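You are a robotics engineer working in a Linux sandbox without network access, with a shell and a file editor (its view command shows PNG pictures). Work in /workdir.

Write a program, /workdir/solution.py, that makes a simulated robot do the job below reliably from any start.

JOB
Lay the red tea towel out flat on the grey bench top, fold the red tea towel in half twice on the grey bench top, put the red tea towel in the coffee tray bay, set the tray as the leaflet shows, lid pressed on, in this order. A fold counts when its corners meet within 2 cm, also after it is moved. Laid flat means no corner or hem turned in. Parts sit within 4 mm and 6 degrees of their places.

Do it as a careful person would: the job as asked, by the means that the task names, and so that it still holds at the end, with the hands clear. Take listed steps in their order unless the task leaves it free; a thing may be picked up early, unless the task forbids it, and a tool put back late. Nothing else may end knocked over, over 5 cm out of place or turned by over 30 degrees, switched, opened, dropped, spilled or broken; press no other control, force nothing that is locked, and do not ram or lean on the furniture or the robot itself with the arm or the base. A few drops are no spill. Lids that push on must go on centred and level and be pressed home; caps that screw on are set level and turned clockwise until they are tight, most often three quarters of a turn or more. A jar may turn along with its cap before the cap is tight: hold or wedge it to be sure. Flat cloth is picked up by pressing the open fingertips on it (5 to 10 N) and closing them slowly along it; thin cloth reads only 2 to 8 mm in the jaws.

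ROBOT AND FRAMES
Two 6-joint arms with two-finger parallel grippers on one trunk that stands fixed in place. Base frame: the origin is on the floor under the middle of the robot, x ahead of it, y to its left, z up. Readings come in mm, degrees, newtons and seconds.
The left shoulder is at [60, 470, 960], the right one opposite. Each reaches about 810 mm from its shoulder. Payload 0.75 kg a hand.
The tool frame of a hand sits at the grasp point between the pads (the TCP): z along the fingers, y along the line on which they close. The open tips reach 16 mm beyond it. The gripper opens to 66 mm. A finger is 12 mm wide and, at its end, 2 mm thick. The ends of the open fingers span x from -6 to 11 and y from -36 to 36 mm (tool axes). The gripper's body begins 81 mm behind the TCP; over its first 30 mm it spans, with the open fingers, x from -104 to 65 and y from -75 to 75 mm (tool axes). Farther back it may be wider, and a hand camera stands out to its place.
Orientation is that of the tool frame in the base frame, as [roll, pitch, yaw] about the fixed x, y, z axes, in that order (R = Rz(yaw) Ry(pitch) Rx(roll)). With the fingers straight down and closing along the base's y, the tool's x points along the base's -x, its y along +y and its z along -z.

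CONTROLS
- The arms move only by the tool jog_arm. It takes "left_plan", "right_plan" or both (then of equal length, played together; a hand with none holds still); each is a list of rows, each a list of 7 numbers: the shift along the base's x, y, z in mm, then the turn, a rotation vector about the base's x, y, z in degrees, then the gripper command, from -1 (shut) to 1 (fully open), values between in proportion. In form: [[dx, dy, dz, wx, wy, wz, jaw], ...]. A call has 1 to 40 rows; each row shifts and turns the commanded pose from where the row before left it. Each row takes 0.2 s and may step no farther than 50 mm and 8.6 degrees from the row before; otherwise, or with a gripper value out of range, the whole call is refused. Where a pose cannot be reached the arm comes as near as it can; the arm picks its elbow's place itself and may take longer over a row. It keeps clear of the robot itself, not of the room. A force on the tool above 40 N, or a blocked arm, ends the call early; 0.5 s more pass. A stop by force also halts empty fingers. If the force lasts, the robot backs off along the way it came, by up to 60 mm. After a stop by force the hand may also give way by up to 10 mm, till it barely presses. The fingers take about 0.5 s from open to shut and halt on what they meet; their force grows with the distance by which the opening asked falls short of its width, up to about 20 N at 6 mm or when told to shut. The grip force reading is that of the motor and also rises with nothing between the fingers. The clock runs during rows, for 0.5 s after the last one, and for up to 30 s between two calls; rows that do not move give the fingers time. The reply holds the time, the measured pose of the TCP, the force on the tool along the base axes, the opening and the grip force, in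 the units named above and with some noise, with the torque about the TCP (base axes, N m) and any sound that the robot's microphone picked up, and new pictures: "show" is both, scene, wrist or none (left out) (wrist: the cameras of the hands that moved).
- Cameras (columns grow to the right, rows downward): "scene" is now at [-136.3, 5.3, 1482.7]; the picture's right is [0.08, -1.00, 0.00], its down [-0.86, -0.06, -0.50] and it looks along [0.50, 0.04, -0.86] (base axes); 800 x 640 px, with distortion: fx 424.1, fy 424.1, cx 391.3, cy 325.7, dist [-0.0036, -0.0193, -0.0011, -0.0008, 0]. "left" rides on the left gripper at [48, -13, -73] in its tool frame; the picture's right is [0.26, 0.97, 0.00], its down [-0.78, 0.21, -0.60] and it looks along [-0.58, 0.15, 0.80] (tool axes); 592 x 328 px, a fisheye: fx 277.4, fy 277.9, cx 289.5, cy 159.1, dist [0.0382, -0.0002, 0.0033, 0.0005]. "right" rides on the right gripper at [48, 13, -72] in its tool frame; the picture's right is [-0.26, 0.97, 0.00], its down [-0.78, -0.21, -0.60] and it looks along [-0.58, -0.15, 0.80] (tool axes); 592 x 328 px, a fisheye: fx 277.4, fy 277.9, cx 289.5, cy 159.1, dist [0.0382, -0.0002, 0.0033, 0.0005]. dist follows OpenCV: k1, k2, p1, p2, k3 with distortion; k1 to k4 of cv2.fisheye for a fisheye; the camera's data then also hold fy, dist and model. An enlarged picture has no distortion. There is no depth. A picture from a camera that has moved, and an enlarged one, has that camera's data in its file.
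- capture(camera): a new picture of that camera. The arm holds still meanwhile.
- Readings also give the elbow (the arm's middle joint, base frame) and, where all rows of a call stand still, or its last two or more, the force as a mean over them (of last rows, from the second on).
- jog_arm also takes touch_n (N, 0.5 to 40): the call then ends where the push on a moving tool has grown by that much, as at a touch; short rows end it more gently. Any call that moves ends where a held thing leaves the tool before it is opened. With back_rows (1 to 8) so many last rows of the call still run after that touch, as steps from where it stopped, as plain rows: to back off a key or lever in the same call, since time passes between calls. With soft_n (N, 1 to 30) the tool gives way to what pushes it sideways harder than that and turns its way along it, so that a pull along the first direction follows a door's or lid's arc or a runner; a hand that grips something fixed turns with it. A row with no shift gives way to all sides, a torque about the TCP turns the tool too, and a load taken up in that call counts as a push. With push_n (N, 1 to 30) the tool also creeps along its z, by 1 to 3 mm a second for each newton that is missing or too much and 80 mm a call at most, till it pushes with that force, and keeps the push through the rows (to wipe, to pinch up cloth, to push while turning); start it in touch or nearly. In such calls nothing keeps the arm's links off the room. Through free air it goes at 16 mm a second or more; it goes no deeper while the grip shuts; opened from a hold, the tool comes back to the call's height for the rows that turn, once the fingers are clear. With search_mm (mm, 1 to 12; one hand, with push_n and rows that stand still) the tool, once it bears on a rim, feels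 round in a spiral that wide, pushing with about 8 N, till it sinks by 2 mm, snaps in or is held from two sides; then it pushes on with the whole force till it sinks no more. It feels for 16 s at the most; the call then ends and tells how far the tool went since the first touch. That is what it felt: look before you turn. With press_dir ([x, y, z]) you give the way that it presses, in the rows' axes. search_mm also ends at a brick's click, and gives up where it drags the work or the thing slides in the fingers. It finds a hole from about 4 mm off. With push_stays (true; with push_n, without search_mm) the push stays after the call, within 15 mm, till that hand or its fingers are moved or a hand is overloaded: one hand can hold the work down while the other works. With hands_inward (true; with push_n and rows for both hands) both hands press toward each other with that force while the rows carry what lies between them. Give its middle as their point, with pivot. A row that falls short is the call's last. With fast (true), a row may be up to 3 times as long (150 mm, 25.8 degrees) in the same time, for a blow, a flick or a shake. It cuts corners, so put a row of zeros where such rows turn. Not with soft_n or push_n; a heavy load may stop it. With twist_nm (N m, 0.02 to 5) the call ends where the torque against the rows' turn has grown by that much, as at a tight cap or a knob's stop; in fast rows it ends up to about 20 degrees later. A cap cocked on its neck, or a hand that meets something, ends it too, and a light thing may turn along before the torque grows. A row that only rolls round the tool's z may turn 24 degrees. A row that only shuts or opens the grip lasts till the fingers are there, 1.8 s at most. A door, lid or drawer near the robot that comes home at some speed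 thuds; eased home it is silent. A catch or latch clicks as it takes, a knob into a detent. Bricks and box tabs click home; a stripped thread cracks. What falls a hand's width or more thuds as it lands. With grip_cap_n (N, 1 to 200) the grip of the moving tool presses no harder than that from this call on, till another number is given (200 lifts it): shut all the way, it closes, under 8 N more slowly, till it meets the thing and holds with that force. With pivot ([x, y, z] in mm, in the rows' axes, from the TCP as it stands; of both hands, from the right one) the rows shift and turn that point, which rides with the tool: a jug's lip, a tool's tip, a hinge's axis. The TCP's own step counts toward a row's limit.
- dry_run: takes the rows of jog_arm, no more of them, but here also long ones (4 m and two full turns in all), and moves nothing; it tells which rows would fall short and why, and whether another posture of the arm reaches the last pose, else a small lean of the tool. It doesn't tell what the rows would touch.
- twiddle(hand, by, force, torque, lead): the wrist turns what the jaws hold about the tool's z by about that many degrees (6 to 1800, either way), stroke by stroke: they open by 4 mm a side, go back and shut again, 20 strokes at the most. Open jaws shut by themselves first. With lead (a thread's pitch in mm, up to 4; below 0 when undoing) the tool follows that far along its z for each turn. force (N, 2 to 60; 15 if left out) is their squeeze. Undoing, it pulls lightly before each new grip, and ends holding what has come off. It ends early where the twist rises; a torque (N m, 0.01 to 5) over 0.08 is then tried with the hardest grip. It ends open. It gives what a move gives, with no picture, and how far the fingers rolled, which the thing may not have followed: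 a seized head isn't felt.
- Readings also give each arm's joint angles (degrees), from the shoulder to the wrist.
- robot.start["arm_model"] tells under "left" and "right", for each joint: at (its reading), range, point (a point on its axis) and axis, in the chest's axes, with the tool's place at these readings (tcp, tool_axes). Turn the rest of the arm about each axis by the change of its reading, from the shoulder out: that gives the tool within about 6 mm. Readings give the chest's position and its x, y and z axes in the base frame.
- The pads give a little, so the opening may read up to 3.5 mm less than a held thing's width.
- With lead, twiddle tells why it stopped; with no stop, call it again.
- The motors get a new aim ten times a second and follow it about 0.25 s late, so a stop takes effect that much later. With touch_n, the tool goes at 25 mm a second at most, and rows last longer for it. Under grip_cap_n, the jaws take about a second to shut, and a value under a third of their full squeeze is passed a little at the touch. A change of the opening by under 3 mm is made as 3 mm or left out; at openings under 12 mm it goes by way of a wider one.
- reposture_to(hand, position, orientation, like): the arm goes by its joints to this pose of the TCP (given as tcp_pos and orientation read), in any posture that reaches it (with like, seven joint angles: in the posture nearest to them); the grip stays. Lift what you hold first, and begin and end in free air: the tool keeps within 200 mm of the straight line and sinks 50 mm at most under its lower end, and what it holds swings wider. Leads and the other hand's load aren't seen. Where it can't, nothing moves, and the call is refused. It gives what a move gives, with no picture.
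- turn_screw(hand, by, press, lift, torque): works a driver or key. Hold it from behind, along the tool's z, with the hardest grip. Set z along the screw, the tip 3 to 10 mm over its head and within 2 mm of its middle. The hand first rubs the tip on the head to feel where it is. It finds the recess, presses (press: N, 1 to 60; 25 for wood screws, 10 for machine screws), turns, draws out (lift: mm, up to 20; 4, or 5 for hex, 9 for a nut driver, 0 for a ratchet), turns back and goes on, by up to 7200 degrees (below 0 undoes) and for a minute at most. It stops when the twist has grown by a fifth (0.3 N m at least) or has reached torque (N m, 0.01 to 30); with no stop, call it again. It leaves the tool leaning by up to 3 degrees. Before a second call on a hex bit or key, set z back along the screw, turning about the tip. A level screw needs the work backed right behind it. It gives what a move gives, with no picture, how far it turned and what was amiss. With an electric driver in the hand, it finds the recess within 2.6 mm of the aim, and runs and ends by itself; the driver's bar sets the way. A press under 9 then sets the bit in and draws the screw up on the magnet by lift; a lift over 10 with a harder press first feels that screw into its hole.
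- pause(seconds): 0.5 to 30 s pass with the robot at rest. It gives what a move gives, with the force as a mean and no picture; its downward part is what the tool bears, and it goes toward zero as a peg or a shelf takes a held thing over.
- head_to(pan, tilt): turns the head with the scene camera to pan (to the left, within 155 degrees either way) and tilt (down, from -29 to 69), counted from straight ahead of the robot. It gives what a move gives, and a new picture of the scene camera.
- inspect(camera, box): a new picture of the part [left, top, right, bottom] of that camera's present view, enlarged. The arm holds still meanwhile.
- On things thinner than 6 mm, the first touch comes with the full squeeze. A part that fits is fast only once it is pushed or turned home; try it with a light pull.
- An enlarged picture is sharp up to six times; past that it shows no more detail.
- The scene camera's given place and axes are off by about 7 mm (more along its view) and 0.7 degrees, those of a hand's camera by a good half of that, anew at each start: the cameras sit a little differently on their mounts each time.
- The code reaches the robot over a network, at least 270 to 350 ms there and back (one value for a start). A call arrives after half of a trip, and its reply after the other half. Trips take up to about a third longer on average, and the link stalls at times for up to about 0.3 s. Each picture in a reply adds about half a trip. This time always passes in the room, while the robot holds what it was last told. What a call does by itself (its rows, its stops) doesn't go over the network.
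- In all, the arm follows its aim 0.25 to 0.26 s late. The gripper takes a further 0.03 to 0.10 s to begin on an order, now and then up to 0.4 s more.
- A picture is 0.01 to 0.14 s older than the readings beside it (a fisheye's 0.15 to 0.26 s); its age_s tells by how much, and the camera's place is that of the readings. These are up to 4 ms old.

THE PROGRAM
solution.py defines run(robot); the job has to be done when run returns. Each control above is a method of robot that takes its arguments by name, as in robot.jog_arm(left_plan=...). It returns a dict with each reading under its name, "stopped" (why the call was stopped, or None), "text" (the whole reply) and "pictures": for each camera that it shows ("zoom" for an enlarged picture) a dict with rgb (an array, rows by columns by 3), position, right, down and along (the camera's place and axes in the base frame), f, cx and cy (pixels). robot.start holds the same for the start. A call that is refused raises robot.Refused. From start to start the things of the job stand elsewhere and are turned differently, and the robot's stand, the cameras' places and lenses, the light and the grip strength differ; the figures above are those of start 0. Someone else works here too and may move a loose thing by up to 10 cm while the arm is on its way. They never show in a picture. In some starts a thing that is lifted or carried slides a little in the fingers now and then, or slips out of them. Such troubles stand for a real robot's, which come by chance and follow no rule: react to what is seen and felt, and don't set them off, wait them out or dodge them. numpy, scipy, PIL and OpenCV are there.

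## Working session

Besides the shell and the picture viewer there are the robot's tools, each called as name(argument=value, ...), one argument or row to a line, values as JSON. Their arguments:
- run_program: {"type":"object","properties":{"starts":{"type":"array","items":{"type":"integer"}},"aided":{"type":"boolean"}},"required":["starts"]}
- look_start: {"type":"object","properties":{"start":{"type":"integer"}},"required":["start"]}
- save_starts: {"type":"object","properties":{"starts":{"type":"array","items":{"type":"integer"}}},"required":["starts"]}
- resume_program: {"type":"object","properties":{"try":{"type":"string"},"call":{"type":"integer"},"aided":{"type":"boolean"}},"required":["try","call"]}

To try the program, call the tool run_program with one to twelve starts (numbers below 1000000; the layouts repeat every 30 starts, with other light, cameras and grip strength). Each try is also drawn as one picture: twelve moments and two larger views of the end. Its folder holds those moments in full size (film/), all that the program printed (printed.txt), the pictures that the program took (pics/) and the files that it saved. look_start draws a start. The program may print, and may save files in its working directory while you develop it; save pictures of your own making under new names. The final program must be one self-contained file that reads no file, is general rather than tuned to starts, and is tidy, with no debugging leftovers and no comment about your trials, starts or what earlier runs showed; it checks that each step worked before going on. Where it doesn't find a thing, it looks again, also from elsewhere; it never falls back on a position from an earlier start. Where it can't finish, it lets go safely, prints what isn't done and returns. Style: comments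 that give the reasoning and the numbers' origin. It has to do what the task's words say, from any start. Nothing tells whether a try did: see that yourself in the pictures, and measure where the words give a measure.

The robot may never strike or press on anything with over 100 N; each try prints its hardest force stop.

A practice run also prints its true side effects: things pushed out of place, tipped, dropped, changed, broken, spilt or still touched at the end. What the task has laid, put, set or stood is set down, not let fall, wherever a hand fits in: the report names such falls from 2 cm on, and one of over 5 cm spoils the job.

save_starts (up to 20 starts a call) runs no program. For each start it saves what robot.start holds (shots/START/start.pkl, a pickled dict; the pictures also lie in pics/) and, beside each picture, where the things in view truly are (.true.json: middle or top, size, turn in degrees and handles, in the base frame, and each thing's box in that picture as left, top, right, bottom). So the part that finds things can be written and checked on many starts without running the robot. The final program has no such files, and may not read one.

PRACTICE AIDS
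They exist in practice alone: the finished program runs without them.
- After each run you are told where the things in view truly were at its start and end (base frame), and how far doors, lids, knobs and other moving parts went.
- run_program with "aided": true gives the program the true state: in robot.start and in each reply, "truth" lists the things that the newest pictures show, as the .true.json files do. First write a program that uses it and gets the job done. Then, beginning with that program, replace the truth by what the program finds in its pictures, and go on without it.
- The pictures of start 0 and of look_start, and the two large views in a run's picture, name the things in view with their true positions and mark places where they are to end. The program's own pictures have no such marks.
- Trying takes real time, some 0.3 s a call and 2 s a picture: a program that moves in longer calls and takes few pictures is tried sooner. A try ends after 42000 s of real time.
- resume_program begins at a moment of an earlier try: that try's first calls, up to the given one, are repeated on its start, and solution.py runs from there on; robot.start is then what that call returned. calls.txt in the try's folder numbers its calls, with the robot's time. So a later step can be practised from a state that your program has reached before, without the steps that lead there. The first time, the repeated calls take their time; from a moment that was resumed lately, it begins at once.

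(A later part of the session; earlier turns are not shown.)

run_program(
  starts=[35,36,37,43,32,34,47,53,39,55,56,57],
  aided=true,
)

```text
start 35: the program ran to its end; ended at 1048 s after 565 calls; force stops 0; side effects: ct towel is still touched; picture: runs/164_start35/film.png
truly, at the start (base frame, mm): red tea towel middle [324.0, 334.0, 760.0], its own corners [[370.0, 402.0, 741.0], [414.0, 282.0, 761.0], [206.0, 214.0, 741.0], [286.0, 436.0, 742.0]], 29% lying open; grey bench top top [575.0, 10.0, 740.0], turned -90.0 degrees; coffee tray bay top [395.0, -17.0, 745.0], turned -90.0 degrees; espresso cup middle [265.0, -348.0, 777.0], turned -90.0 degrees; espresso cup middle [349.0, -348.0, 777.0], turned -90.0 degrees; espresso cup middle [265.0, -432.0, 777.0], turned -90.0 degrees; espresso cup middle [350.0, -441.0, 777.0], turned 134.0 degrees; sugar pot middle [433.0, -348.0, 779.0], turned -90.0 degrees; milk flask middle [532.0, -397.0, 786.0], turned -167.0 degrees; sugar pot lid middle [470.0, -477.0, 759.0], turned 105.0 degrees; coffee tray middle [395.0, -100.0, 755.0], turned -90.0 degrees; crockery board middle [385.0, -390.0, 744.0], turned -90.0 degrees; leaflet middle [711.0, -218.0, 873.0], turned -91.0 degrees
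truly, at the end (base frame, mm): red tea towel middle [430.0, 68.0, 750.0], its own corners [[548.0, 240.0, 741.0], [466.0, -143.0, 745.0], [411.0, -114.0, 748.0], [460.0, 238.0, 809.0]], 50% lying open; grey bench top top [575.0, 10.0, 740.0], turned -90.0 degrees; coffee tray bay top [390.0, 518.0, 745.0], turned -91.0 degrees; espresso cup middle [265.0, -348.0, 777.0], turned -90.0 degrees; espresso cup middle [349.0, -348.0, 777.0], turned -90.0 degrees; espresso cup middle [265.0, -432.0, 777.0], turned -90.0 degrees; espresso cup middle [350.0, -441.0, 777.0], turned 134.0 degrees; sugar pot middle [433.0, -348.0, 779.0], turned -90.0 degrees; milk flask middle [532.0, -397.0, 786.0], turned -167.0 degrees; sugar pot lid middle [470.0, -477.0, 759.0], turned 105.0 degrees; coffee tray middle [389.0, 434.0, 755.0], turned -91.0 degrees; crockery board middle [385.0, -390.0, 744.0], turned -90.0 degrees

start 36: the program ran to its end; ended at 1100 s after 547 calls; force stops 0; side effects: none; picture: runs/164_start36/film.png
truly, at the start (base frame, mm): red tea towel middle [418.0, 301.0, 760.0], its own corners [[425.0, 365.0, 741.0], [528.0, 279.0, 758.0], [436.0, 148.0, 741.0], [334.0, 353.0, 743.0]], 31% lying open; grey bench top top [575.0, 60.0, 740.0], turned -90.0 degrees; coffee tray bay top [395.0, 33.0, 745.0], turned -90.0 degrees; espresso cup middle [265.0, -298.0, 777.0], turned -90.0 degrees; espresso cup middle [349.0, -298.0, 777.0], turned -90.0 degrees; espresso cup middle [265.0, -382.0, 777.0], turned -90.0 degrees; espresso cup middle [349.0, -382.0, 777.0], turned -90.0 degrees; sugar pot middle [433.0, -298.0, 779.0], turned -90.0 degrees; milk flask middle [531.0, -344.0, 786.0], turned 66.0 degrees; sugar pot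 lid middle [436.0, -410.0, 762.0], turned -176.0 degrees; coffee tray middle [395.0, -50.0, 755.0], turned -90.0 degrees; crockery board middle [385.0, -340.0, 744.0], turned -90.0 degrees; leaflet middle [705.0, -130.0, 873.0], turned -90.0 degrees
truly, at the end (base frame, mm): red tea towel middle [442.0, -10.0, 741.0], its own corners [[306.0, -213.0, 741.0], [302.0, 164.0, 741.0], [582.0, 191.0, 741.0], [579.0, -182.0, 754.0]], 99% lying open; grey bench top top [575.0, 60.0, 740.0], turned -90.0 degrees; coffee tray bay top [392.0, 557.0, 745.0], turned -91.0 degrees; espresso cup middle [265.0, -298.0, 777.0], turned -90.0 degrees; espresso cup middle [349.0, -298.0, 777.0], turned -90.0 degrees; espresso cup middle [265.0, -382.0, 777.0], turned -90.0 degrees; espresso cup middle [349.0, -382.0, 777.0], turned -90.0 degrees; sugar pot middle [433.0, -298.0, 779.0], turned -90.0 degrees; milk flask middle [531.0, -344.0, 786.0], turned 66.0 degrees; sugar pot lid middle [436.0, -410.0, 762.0], turned -176.0 degrees; coffee tray middle [390.0, 474.0, 755.0], turned -91.0 degrees

start 37: the program ran to its end; ended at 1119 s after 585 calls; force stops 0; side effects: none; picture: runs/164_start37/film.png
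truly, at the start (base frame, mm): red tea towel middle [429.0, 237.0, 763.0], its own corners [[457.0, 295.0, 756.0], [516.0, 193.0, 782.0], [414.0, 199.0, 805.0], [359.0, 314.0, 742.0]], 23% lying open; grey bench top top [575.0, -40.0, 740.0], turned -90.0 degrees; coffee tray bay top [395.0, -67.0, 745.0], turned -90.0 degrees; espresso cup middle [289.0, -430.0, 777.0], turned 126.0 degrees; espresso cup middle [364.0, -399.0, 777.0], turned -88.0 degrees; espresso cup middle [298.0, -531.0, 774.0], turned -76.0 degrees; espresso cup middle [387.0, -483.0, 777.0], turned -109.0 degrees; sugar pot middle [448.0, -396.0, 779.0], turned -88.0 degrees; milk flask middle [529.0, -394.0, 786.0], turned -88.0 degrees; sugar pot lid middle [487.0, -486.0, 762.0], turned 32.0 degrees; coffee tray middle [395.0, -150.0, 755.0], turned -90.0 degrees; crockery board middle [401.0, -440.0, 744.0], turned -88.0 degrees; leaflet middle [708.0, -238.0, 873.0], turned -91.0 degrees
truly, at the end (base frame, mm): red tea towel middle [445.0, -16.0, 742.0], its own corners [[564.0, -199.0, 743.0], [587.0, 180.0, 741.0], [291.0, 171.0, 746.0], [344.0, -196.0, 742.0]], 95% lying open; grey bench top top [575.0, -40.0, 740.0], turned -90.0 degrees; coffee tray bay top [404.0, 471.0, 745.0], turned -84.0 degrees; espresso cup middle [289.0, -430.0, 777.0], turned 126.0 degrees; espresso cup middle [364.0, -399.0, 777.0], turned -88.0 degrees; espresso cup middle [298.0, -531.0, 774.0], turned -76.0 degrees; espresso cup middle [387.0, -483.0, 777.0], turned -109.0 degrees; sugar pot middle [448.0, -396.0, 779.0], turned -88.0 degrees; milk flask middle [529.0, -394.0, 786.0], turned -88.0 degrees; sugar pot lid middle [487.0, -486.0, 762.0], turned 32.0 degrees; leaflet middle [708.0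, -238.0, 873.0], turned -91.0 degrees; coffee tray middle [413.0, 387.0, 755.0], turned -84.0 degrees; crockery board middle [401.0, -440.0, 744.0], turned -88.0 degrees

start 43: the program ran to its end; ended at 916 s after 460 calls; force stops 0; side effects: ct towel is still touched; picture: runs/164_start43/film.png
truly, at the start (base frame, mm): red tea towel middle [395.0, 299.0, 761.0], its own corners [[399.0, 365.0, 741.0], [497.0, 290.0, 760.0], [428.0, 177.0, 741.0], [333.0, 362.0, 742.0]], 28% lying open; grey bench top top [575.0, 60.0, 740.0], turned -90.0 degrees; coffee tray bay top [395.0, 33.0, 745.0], turned -90.0 degrees; espresso cup middle [268.0, -304.0, 777.0], turned -90.0 degrees; espresso cup middle [352.0, -304.0, 777.0], turned -90.0 degrees; espresso cup middle [267.0, -388.0, 777.0], turned -90.0 degrees; espresso cup middle [540.0, -391.0, 777.0], turned 71.0 degrees; sugar pot middle [436.0, -305.0, 779.0], turned -90.0 degrees; milk flask middle [550.0, -304.0, 786.0], turned 107.0 degrees; sugar pot lid middle [370.0, -379.0, 762.0], turned -8.0 degrees; coffee tray middle [395.0, -50.0, 755.0], turned -90.0 degrees; crockery board middle [387.0, -347.0, 744.0], turned -90.0 degrees; leaflet middle [705.0, -130.0, 873.0], turned -90.0 degrees
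truly, at the end (base frame, mm): red tea towel middle [364.0, -35.0, 754.0], its own corners [[493.0, -228.0, 741.0], [468.0, 142.0, 754.0], [351.0, 136.0, 742.0], [296.0, -190.0, 878.0]], 75% lying open; grey bench top top [575.0, 60.0, 740.0], turned -90.0 degrees; coffee tray bay top [398.0, 562.0, 745.0], turned -91.0 degrees; espresso cup middle [268.0, -304.0, 777.0], turned -90.0 degrees; espresso cup middle [352.0, -304.0, 777.0], turned -90.0 degrees; espresso cup middle [267.0, -388.0, 777.0], turned -90.0 degrees; espresso cup middle [540.0, -391.0, 777.0], turned 71.0 degrees; sugar pot middle [436.0, -305.0, 779.0], turned -90.0 degrees; milk flask middle [550.0, -304.0, 786.0], turned 107.0 degrees; sugar pot lid middle [370.0, -379.0, 762.0], turned -8.0 degrees; crockery board middle [387.0, -347.0, 744.0], turned -90.0 degrees; coffee tray middle [397.0, 479.0, 755.0], turned -91.0 degrees; leaflet middle [705.0, -130.0, 873.0], turned -90.0 degrees

start 32: the program ran to its end; ended at 1121 s after 577 calls; force stops 1, the hardest at 41 N; side effects: none; picture: runs/164_start32/film.png
truly, at the start (base frame, mm): red tea towel middle [332.0, 327.0, 761.0], its own corners [[353.0, 397.0, 743.0], [428.0, 305.0, 763.0], [341.0, 194.0, 741.0], [248.0, 415.0, 741.0]], 26% lying open; grey bench top top [575.0, 10.0, 740.0], turned -90.0 degrees; coffee tray bay top [395.0, -17.0, 745.0], turned -90.0 degrees; espresso cup middle [280.0, -345.0, 777.0], turned -94.0 degrees; espresso cup middle [364.0, -351.0, 777.0], turned -94.0 degrees; espresso cup middle [275.0, -429.0, 777.0], turned -94.0 degrees; espresso cup middle [345.0, -438.0, 777.0], turned 4.0 degrees; sugar pot middle [448.0, -356.0, 779.0], turned -94.0 degrees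; milk flask middle [535.0, -395.0, 786.0], turned 73.0 degrees; sugar pot lid middle [455.0, -427.0, 762.0], turned 178.0 degrees; coffee tray middle [395.0, -100.0, 755.0], turned -90.0 degrees; crockery board middle [397.0, -395.0, 744.0], turned -94.0 degrees; leaflet middle [705.0, -180.0, 873.0], turned -90.0 degrees
truly, at the end (base frame, mm): red tea towel middle [434.0, -11.0, 741.0], its own corners [[582.0, 184.0, 744.0], [579.0, -208.0, 741.0], [319.0, -207.0, 741.0], [324.0, 189.0, 741.0]], 95% lying open; grey bench top top [575.0, 10.0, 740.0], turned -90.0 degrees; coffee tray bay top [399.0, 538.0, 745.0], turned -92.0 degrees; espresso cup middle [280.0, -345.0, 777.0], turned -94.0 degrees; espresso cup middle [364.0, -351.0, 777.0], turned -94.0 degrees; espresso cup middle [275.0, -429.0, 777.0], turned -94.0 degrees; espresso cup middle [345.0, -438.0, 777.0], turned 4.0 degrees; sugar pot middle [448.0, -356.0, 779.0], turned -94.0 degrees; milk flask middle [535.0, -395.0, 786.0], turned 73.0 degrees; sugar pot lid middle [455.0, -427.0, 762.0], turned 178.0 degrees; coffee tray middle [397.0, 454.0, 755.0], turned -92.0 degrees; crockery board middle [397.0, -395.0, 744.0], turned -94.0 degrees

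start 34: the program ran to its end; ended at 1017 s after 575 calls; force stops 0; side effects: ct towel is still touched; picture: runs/164_start34/film.png
truly, at the start (base frame, mm): red tea towel middle [457.0, 397.0, 759.0], its own corners [[452.0, 465.0, 741.0], [556.0, 372.0, 765.0], [495.0, 297.0, 768.0], [366.0, 450.0, 743.0]], 29% lying open; grey bench top top [625.0, 110.0, 740.0], turned -90.0 degrees; coffee tray bay top [445.0, 83.0, 745.0], turned -90.0 degrees; espresso cup middle [327.0, -249.0, 777.0], turned -89.0 degrees; espresso cup middle [411.0, -247.0, 777.0], turned -89.0 degrees; espresso cup middle [383.0, -381.0, 774.0], turned 131.0 degrees; espresso cup middle [594.0, -331.0, 777.0], turned 117.0 degrees; sugar pot middle [495.0, -246.0, 779.0], turned -89.0 degrees; milk flask middle [600.0, -241.0, 786.0], turned -24.0 degrees; sugar pot lid middle [496.0, -330.0, 762.0], turned -89.0 degrees; crockery board middle [447.0, -289.0, 744.0], turned -89.0 degrees; coffee tray middle [445.0, 0.0, 755.0], turned -90.0 degrees
truly, at the end (base frame, mm): red tea towel middle [385.0, 13.0, 752.0], its own corners [[481.0, 224.0, 745.0], [520.0, -158.0, 741.0], [351.0, -178.0, 845.0], [404.0, 136.0, 742.0]], 64% lying open; grey bench top top [625.0, 110.0, 740.0], turned -90.0 degrees; coffee tray bay top [434.0, 610.0, 745.0], turned -94.0 degrees; espresso cup middle [327.0, -249.0, 777.0], turned -89.0 degrees; espresso cup middle [411.0, -247.0, 777.0], turned -89.0 degrees; espresso cup middle [383.0, -381.0, 774.0], turned 131.0 degrees; espresso cup middle [594.0, -331.0, 777.0], turned 117.0 degrees; sugar pot middle [495.0, -246.0, 779.0], turned -89.0 degrees; milk flask middle [600.0, -241.0, 786.0], turned -24.0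 degrees; sugar pot lid middle [496.0, -330.0, 762.0], turned -89.0 degrees; crockery board middle [447.0, -289.0, 744.0], turned -89.0 degrees; coffee tray middle [428.0, 526.0, 755.0], turned -94.0 degrees; leaflet middle [764.0, -97.0, 873.0], turned -89.0 degrees

start 47: the program ran to its end; ended at 1086 s after 568 calls; force stops 0; side effects: ct towel is still touched; picture: runs/164_start47/film.png
truly, at the start (base frame, mm): red tea towel middle [438.0, 380.0, 763.0], its own corners [[461.0, 438.0, 743.0], [525.0, 335.0, 761.0], [442.0, 342.0, 772.0], [387.0, 479.0, 741.0]], 23% lying open; grey bench top top [625.0, 60.0, 740.0], turned -90.0 degrees; coffee tray bay top [445.0, 33.0, 745.0], turned -90.0 degrees; espresso cup middle [315.0, -298.0, 777.0], turned -90.0 degrees; espresso cup middle [399.0, -298.0, 777.0], turned -90.0 degrees; espresso cup middle [311.0, -426.0, 775.0], turned -83.0 degrees; espresso cup middle [399.0, -382.0, 777.0], turned -90.0 degrees; sugar pot middle [483.0, -298.0, 779.0], turned -90.0 degrees; milk flask middle [619.0, -324.0, 782.0], turned -11.0 degrees; sugar pot lid middle [589.0, -404.0, 762.0], turned -79.0 degrees; coffee tray middle [445.0, -50.0, 755.0], turned -90.0 degrees
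truly, at the end (base frame, mm): red tea towel middle [382.0, 6.0, 754.0], its own corners [[519.0, 211.0, 741.0], [521.0, -176.0, 763.0], [237.0, -191.0, 744.0], [274.0, 162.0, 871.0]], 93% lying open; grey bench top top [625.0, 60.0, 740.0], turned -90.0 degrees; coffee tray bay top [446.0, 570.0, 745.0], turned -89.0 degrees; espresso cup middle [315.0, -298.0, 777.0], turned -90.0 degrees; espresso cup middle [399.0, -298.0, 777.0], turned -90.0 degrees; espresso cup middle [311.0, -426.0, 775.0], turned -83.0 degrees; espresso cup middle [399.0, -382.0, 777.0], turned -90.0 degrees; sugar pot middle [483.0, -298.0, 779.0], turned -90.0 degrees; milk flask middle [619.0, -324.0, 782.0], turned -11.0 degrees; sugar pot lid middle [589.0, -404.0, 762.0], turned -79.0 degrees; coffee tray middle [447.0, 486.0, 755.0], turned -89.0 degrees

start 53: the program ran to its end; ended at 1071 s after 576 calls; force stops 0; side effects: none; picture: runs/164_start53/film.png
truly, at the start (base frame, mm): red tea towel middle [402.0, 314.0, 762.0], its own corners [[451.0, 376.0, 741.0], [490.0, 273.0, 763.0], [409.0, 289.0, 778.0], [356.0, 415.0, 741.0]], 22% lying open; grey bench top top [625.0, 10.0, 740.0], turned -90.0 degrees; coffee tray bay top [445.0, -17.0, 745.0], turned -90.0 degrees; espresso cup middle [315.0, -348.0, 777.0], turned -90.0 degrees; espresso cup middle [399.0, -348.0, 777.0], turned -90.0 degrees; espresso cup middle [315.0, -432.0, 777.0], turned -90.0 degrees; espresso cup middle [399.0, -432.0, 777.0], turned -90.0 degrees; sugar pot middle [470.0, -338.0, 779.0], turned -109.0 degrees; milk flask middle [565.0, -348.0, 786.0], turned -90.0 degrees; sugar pot lid middle [578.0, -430.0, 762.0], turned 41.0 degrees; coffee tray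 middle [445.0, -100.0, 755.0], turned -90.0 degrees; crockery board middle [435.0, -390.0, 744.0], turned -90.0 degrees
truly, at the end (base frame, mm): red tea towel middle [434.0, 4.0, 741.0], its own corners [[288.0, 202.0, 741.0], [304.0, -179.0, 741.0], [582.0, -186.0, 741.0], [583.0, 200.0, 742.0]], 98% lying open; grey bench top top [625.0, 10.0, 740.0], turned -90.0 degrees; coffee tray bay top [443.0, 514.0, 745.0], turned -92.0 degrees; espresso cup middle [315.0, -348.0, 777.0], turned -90.0 degrees; espresso cup middle [399.0, -348.0, 777.0], turned -90.0 degrees; espresso cup middle [315.0, -432.0, 777.0], turned -90.0 degrees; espresso cup middle [399.0, -432.0, 777.0], turned -90.0 degrees; sugar pot middle [470.0, -338.0, 779.0], turned -109.0 degrees; milk flask middle [565.0, -348.0, 786.0], turned -90.0 degrees; sugar pot lid middle [578.0, -430.0, 762.0], turned 41.0 degrees; coffee tray middle [440.0, 431.0, 755.0], turned -92.0 degrees; crockery board middle [435.0, -390.0, 744.0], turned -90.0 degrees

start 39: the program ran to its end; ended at 1164 s after 603 calls; force stops 0; side effects: none; picture: runs/164_start39/film.png
truly, at the start (base frame, mm): red tea towel middle [477.0, 296.0, 763.0], its own corners [[499.0, 344.0, 741.0], [571.0, 237.0, 761.0], [451.0, 289.0, 802.0], [436.0, 391.0, 741.0]], 27% lying open; grey bench top top [625.0, 10.0, 740.0], turned -90.0 degrees; coffee tray bay top [445.0, -17.0, 745.0], turned -90.0 degrees; espresso cup middle [315.0, -348.0, 777.0], turned -90.0 degrees; espresso cup middle [399.0, -348.0, 777.0], turned -90.0 degrees; espresso cup middle [323.0, -441.0, 777.0], turned -73.0 degrees; espresso cup middle [447.0, -428.0, 777.0], turned 95.0 degrees; sugar pot middle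 [483.0, -348.0, 779.0], turned -90.0 degrees; milk flask middle [546.0, -363.0, 786.0], turned 88.0 degrees; sugar pot lid middle [545.0, -440.0, 762.0], turned -10.0 degrees; coffee tray middle [445.0, -100.0, 755.0], turned -90.0 degrees
truly, at the end (base frame, mm): red tea towel middle [432.0, -1.0, 741.0], its own corners [[580.0, -193.0, 742.0], [580.0, 185.0, 741.0], [287.0, 201.0, 741.0], [290.0, -192.0, 741.0]], 98% lying open; grey bench top top [625.0, 10.0, 740.0], turned -90.0 degrees; coffee tray bay top [452.0, 534.0, 745.0], turned -92.0 degrees; espresso cup middle [315.0, -348.0, 777.0], turned -90.0 degrees; espresso cup middle [399.0, -348.0, 777.0], turned -90.0 degrees; espresso cup middle [323.0, -441.0, 777.0], turned -73.0 degrees; espresso cup middle [447.0, -428.0, 777.0], turned 95.0 degrees; sugar pot middle [483.0, -348.0, 779.0], turned -90.0 degrees; milk flask middle [546.0, -363.0, 786.0], turned 88.0 degrees; sugar pot lid middle [545.0, -440.0, 762.0], turned -10.0 degrees; coffee tray middle [450.0, 450.0, 755.0], turned -92.0 degrees; crockery board middle [435.0, -390.0, 744.0], turned -90.0 degrees

start 55: the program ran to its end; ended at 1076 s after 604 calls; force stops 1, the hardest at 40 N; side effects: ct towel is still touched; picture: runs/164_start55/film.png
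truly, at the start (base frame, mm): red tea towel middle [525.0, 385.0, 763.0], its own corners [[554.0, 440.0, 753.0], [624.0, 331.0, 764.0], [534.0, 353.0, 789.0], [464.0, 463.0, 741.0]], 26% lying open; grey bench top top [675.0, 60.0, 740.0], turned -90.0 degrees; coffee tray bay top [495.0, 33.0, 745.0], turned -90.0 degrees; espresso cup middle [365.0, -298.0, 777.0], turned -90.0 degrees; espresso cup middle [449.0, -337.0, 777.0], turned -70.0 degrees; espresso cup middle [394.0, -430.0, 774.0], turned 12.0 degrees; espresso cup middle [632.0, -386.0, 777.0], turned 153.0 degrees; sugar pot middle [533.0, -298.0, 779.0], turned -90.0 degrees; milk flask middle [670.0, -305.0, 782.0], turned -6.0 degrees; sugar pot lid middle [533.0, -382.0, 762.0], turned -90.0 degrees; coffee tray middle [495.0, -50.0, 755.0], turned -90.0 degrees; crockery board middle [485.0, -340.0, 744.0], turned -90.0 degrees
truly, at the end (base frame, mm): red tea towel middle [370.0, -38.0, 758.0], its own corners [[514.0, -221.0, 741.0], [478.0, 161.0, 755.0], [303.0, 141.0, 743.0], [329.0, -197.0, 880.0]], 74% lying open; grey bench top top [675.0, 60.0, 740.0], turned -90.0 degrees; coffee tray bay top [492.0, 563.0, 745.0], turned -95.0 degrees; espresso cup middle [365.0, -298.0, 777.0], turned -90.0 degrees; espresso cup middle [449.0, -337.0, 777.0], turned -70.0 degrees; espresso cup middle [394.0, -430.0, 774.0], turned 12.0 degrees; espresso cup middle [632.0, -386.0, 777.0], turned 153.0 degrees; sugar pot middle [533.0, -298.0, 779.0], turned -90.0 degrees; milk flask middle [670.0, -305.0, 782.0], turned -6.0 degrees; sugar pot lid middle [533.0, -382.0, 762.0], turned -90.0 degrees; crockery board middle [485.0, -340.0, 744.0], turned -90.0 degrees; coffee tray middle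 [485.0, 480.0, 755.0], turned -95.0 degrees
truly, parts that move: brown carton left bottom flap turns from 90 (shut) to 0 (open) degrees: 0 at the start, 0 to 0 on the way, 0 at the end; brown carton front bottom flap turns from 90 (shut) to 0 (open) degrees: 0 at the start, 0 to 0 on the way, 0 at the end; brown carton back bottom flap turns from 90 (shut) to 0 (open) degrees: 0 at the start, 0 to 0 on the way, 0 at the end; brown carton right bottom flap turns from 90 (shut) to 0 (open) degrees: -0 at the start, -0 to -0 on the way, -0 at the end

start 56: the program ran to its end; ended at 1156 s after 600 calls; force stops 0; side effects: none; picture: runs/164_start56/film.png
truly, at the start (base frame, mm): red tea towel middle [454.0, 261.0, 761.0], its own corners [[445.0, 329.0, 741.0], [549.0, 266.0, 748.0], [446.0, 202.0, 794.0], [331.0, 311.0, 741.0]], 27% lying open; grey bench top top [625.0, -40.0, 740.0], turned -90.0 degrees; coffee tray bay top [445.0, -67.0, 745.0], turned -90.0 degrees; espresso cup middle [315.0, -398.0, 777.0], turned -90.0 degrees; espresso cup middle [395.0, -411.0, 777.0], turned 120.0 degrees; espresso cup middle [322.0, -505.0, 777.0], turned -94.0 degrees; espresso cup middle [404.0, -502.0, 777.0], turned 109.0 degrees; sugar pot middle [483.0, -398.0, 779.0], turned -90.0 degrees; milk flask middle [619.0, -444.0, 782.0], turned -147.0 degrees; sugar pot lid middle [495.0, -480.0, 762.0], turned -91.0 degrees; coffee tray middle [445.0, -150.0, 755.0], turned -90.0 degrees; crockery board middle [435.0, -440.0, 744.0], turned -90.0 degrees; leaflet middle [755.0, -230.0, 873.0], turned -90.0 degrees
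truly, at the end (base frame, mm): red tea towel middle [434.0, 15.0, 741.0], its own corners [[289.0, 214.0, 743.0], [288.0, -183.0, 741.0], [583.0, -178.0, 741.0], [582.0, 205.0, 746.0]], 98% lying open; grey bench top top [625.0, -40.0, 740.0], turned -90.0 degrees; coffee tray bay top [463.0, 492.0, 745.0], turned -86.0 degrees; espresso cup middle [315.0, -398.0, 777.0], turned -90.0 degrees; espresso cup middle [395.0, -411.0, 777.0], turned 120.0 degrees; espresso cup middle [322.0, -505.0, 777.0], turned -94.0 degrees; espresso cup middle [404.0, -502.0, 777.0], turned 109.0 degrees; sugar pot middle [483.0, -398.0, 779.0], turned -90.0 degrees; milk flask middle [619.0, -444.0, 782.0], turned -147.0 degrees; sugar pot lid middle [495.0, -480.0, 762.0], turned -91.0 degrees; crockery board middle [435.0, -440.0, 744.0], turned -90.0 degrees; coffee tray middle [469.0, 409.0, 755.0], turned -86.0 degrees

start 57: the program ran to its end; ended at 1149 s after 633 calls; force stops 0; side effects: none; picture: runs/164_start57/film.png
truly, at the start (base frame, mm): red tea towel middle [461.0, 323.0, 764.0], its own corners [[463.0, 369.0, 741.0], [558.0, 223.0, 741.0], [488.0, 284.0, 767.0], [409.0, 405.0, 741.0]], 23% lying open; grey bench top top [625.0, 60.0, 740.0], turned -90.0 degrees; coffee tray bay top [445.0, 33.0, 745.0], turned -90.0 degrees; espresso cup middle [315.0, -295.0, 777.0], turned -90.0 degrees; espresso cup middle [399.0, -294.0, 777.0], turned -90.0 degrees; espresso cup middle [315.0, -379.0, 777.0], turned -90.0 degrees; espresso cup middle [398.0, -405.0, 777.0], turned 94.0 degrees; sugar pot middle [483.0, -294.0, 779.0], turned -90.0 degrees; milk flask middle [614.0, -339.0, 783.0], turned 3.0 degrees; sugar pot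 lid middle [504.0, -375.0, 762.0], turned 52.0 degrees; coffee tray middle [445.0, -50.0, 755.0], turned -90.0 degrees; crockery board middle [435.0, -336.0, 744.0], turned -90.0 degrees
truly, at the end (base frame, mm): red tea towel middle [449.0, -3.0, 741.0], its own corners [[583.0, 200.0, 741.0], [614.0, -184.0, 741.0], [320.0, -209.0, 741.0], [287.0, 183.0, 741.0]], 99% lying open; grey bench top top [625.0, 60.0, 740.0], turned -90.0 degrees; coffee tray bay top [458.0, 577.0, 745.0], turned -87.0 degrees; espresso cup middle [315.0, -295.0, 777.0], turned -90.0 degrees; espresso cup middle [399.0, -294.0, 777.0], turned -90.0 degrees; espresso cup middle [315.0, -379.0, 777.0], turned -90.0 degrees; espresso cup middle [398.0, -405.0, 777.0], turned 94.0 degrees; sugar pot middle [483.0, -294.0, 779.0], turned -90.0 degrees; milk flask middle [614.0, -339.0, 783.0], turned 3.0 degrees; sugar pot lid middle [504.0, -375.0, 762.0], turned 52.0 degrees; coffee tray middle [462.0, 494.0, 755.0], turned -87.0 degrees
```

```bash
cd /workdir; grep -h "UNDONE\|Error" runs/164_*/log.txt | sed -E 's/^[0-9]+ //' | sort | uniq -c; grep -c PINCH runs/164_*/log.txt | tr '\n' ' '; grep -h PROBE runs/164_*/log.txt | cut -d' ' -f3- | sort -n
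```

```text
      2 UNDONE no tip of the triangle lies free
      3 UNDONE the cloth could not be pinched
      2 UNDONE the near hem does not lie free
      9 UNDONE the towel left the fingers
runs/164_start32/log.txt:23 runs/164_start34/log.txt:22 runs/164_start35/log.txt:21 runs/164_start36/log.txt:21 runs/164_start37/log.txt:25 runs/164_start39/log.txt:19 runs/164_start43/log.txt:20 runs/164_start47/log.txt:24 runs/164_start53/log.txt:23 runs/164_start55/log.txt:12 runs/164_start56/log.txt:25 runs/164_start57/log.txt:28 0.0 130 130 131 177 177 156
0.0 139 139 139 142 142 143
0.0 147 148 148 166 166 146
0.0 151 151 152 136 136 137
0.0 152 152 153 157 158 149
0.0 153 149 149 149 148 136
0.0 153 152 134 177 176 171
0.0 153 153 153 141 140 140
0.0 163 155 143 169 169 149
0.0 163 163 143 165 165 146
0.0 164 161 151 172 173 156
0.0 164 162 157 165 165 166
0.0 164 164 161 150 149 143
0.0 164 172 166 148 148 146
0.0 165 164 144 166 164 144
0.0 165 165 166 140 130 121
0.0 166 162 154 166 167 166
0.0 166 166 165 168 168 167
0.0 166 166 167 167 168 165
0.0 168 168 156 164 164 145
0.0 170 156 154 168 156 149
12.0 148 149 150 168 157 147
12.0 149 146 144 174 161 159
12.0 150 150 150 170 162 161
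12.0 155 154 154 157 138 139
12.0 156 144 136 163 161 156
12.0 164 161 142 167 167 147
12.0 164 164 160 169 168 168
12.0 167 161 144 169 169 149
12.0 169 170 166 158 158 144
12.0 171 169 152 171 171 151
12.0 175 178 159 137 131 126
12.0 183 171 170 173 167 167
24.0 130 130 131 151 151 129
24.0 157 163 163 174 162 163
24.0 162 162 142 169 169 147
24.0 166 165 143 164 164 146
24.0 166 166 164 172 163 163
24.0 167 162 161 172 172 172
24.0 167 163 147 147 146 147
24.0 167 166 166 168 169 161
24.0 167 167 147 157 158 135
24.0 168 164 149 166 166 144
24.0 169 169 150 146 147 148
24.0 169 170 151 157 153 137
24.0 172 172 153 149 149 128
24.0 172 172 165 163 162 151
24.0 173 174 153 158 153 135
```

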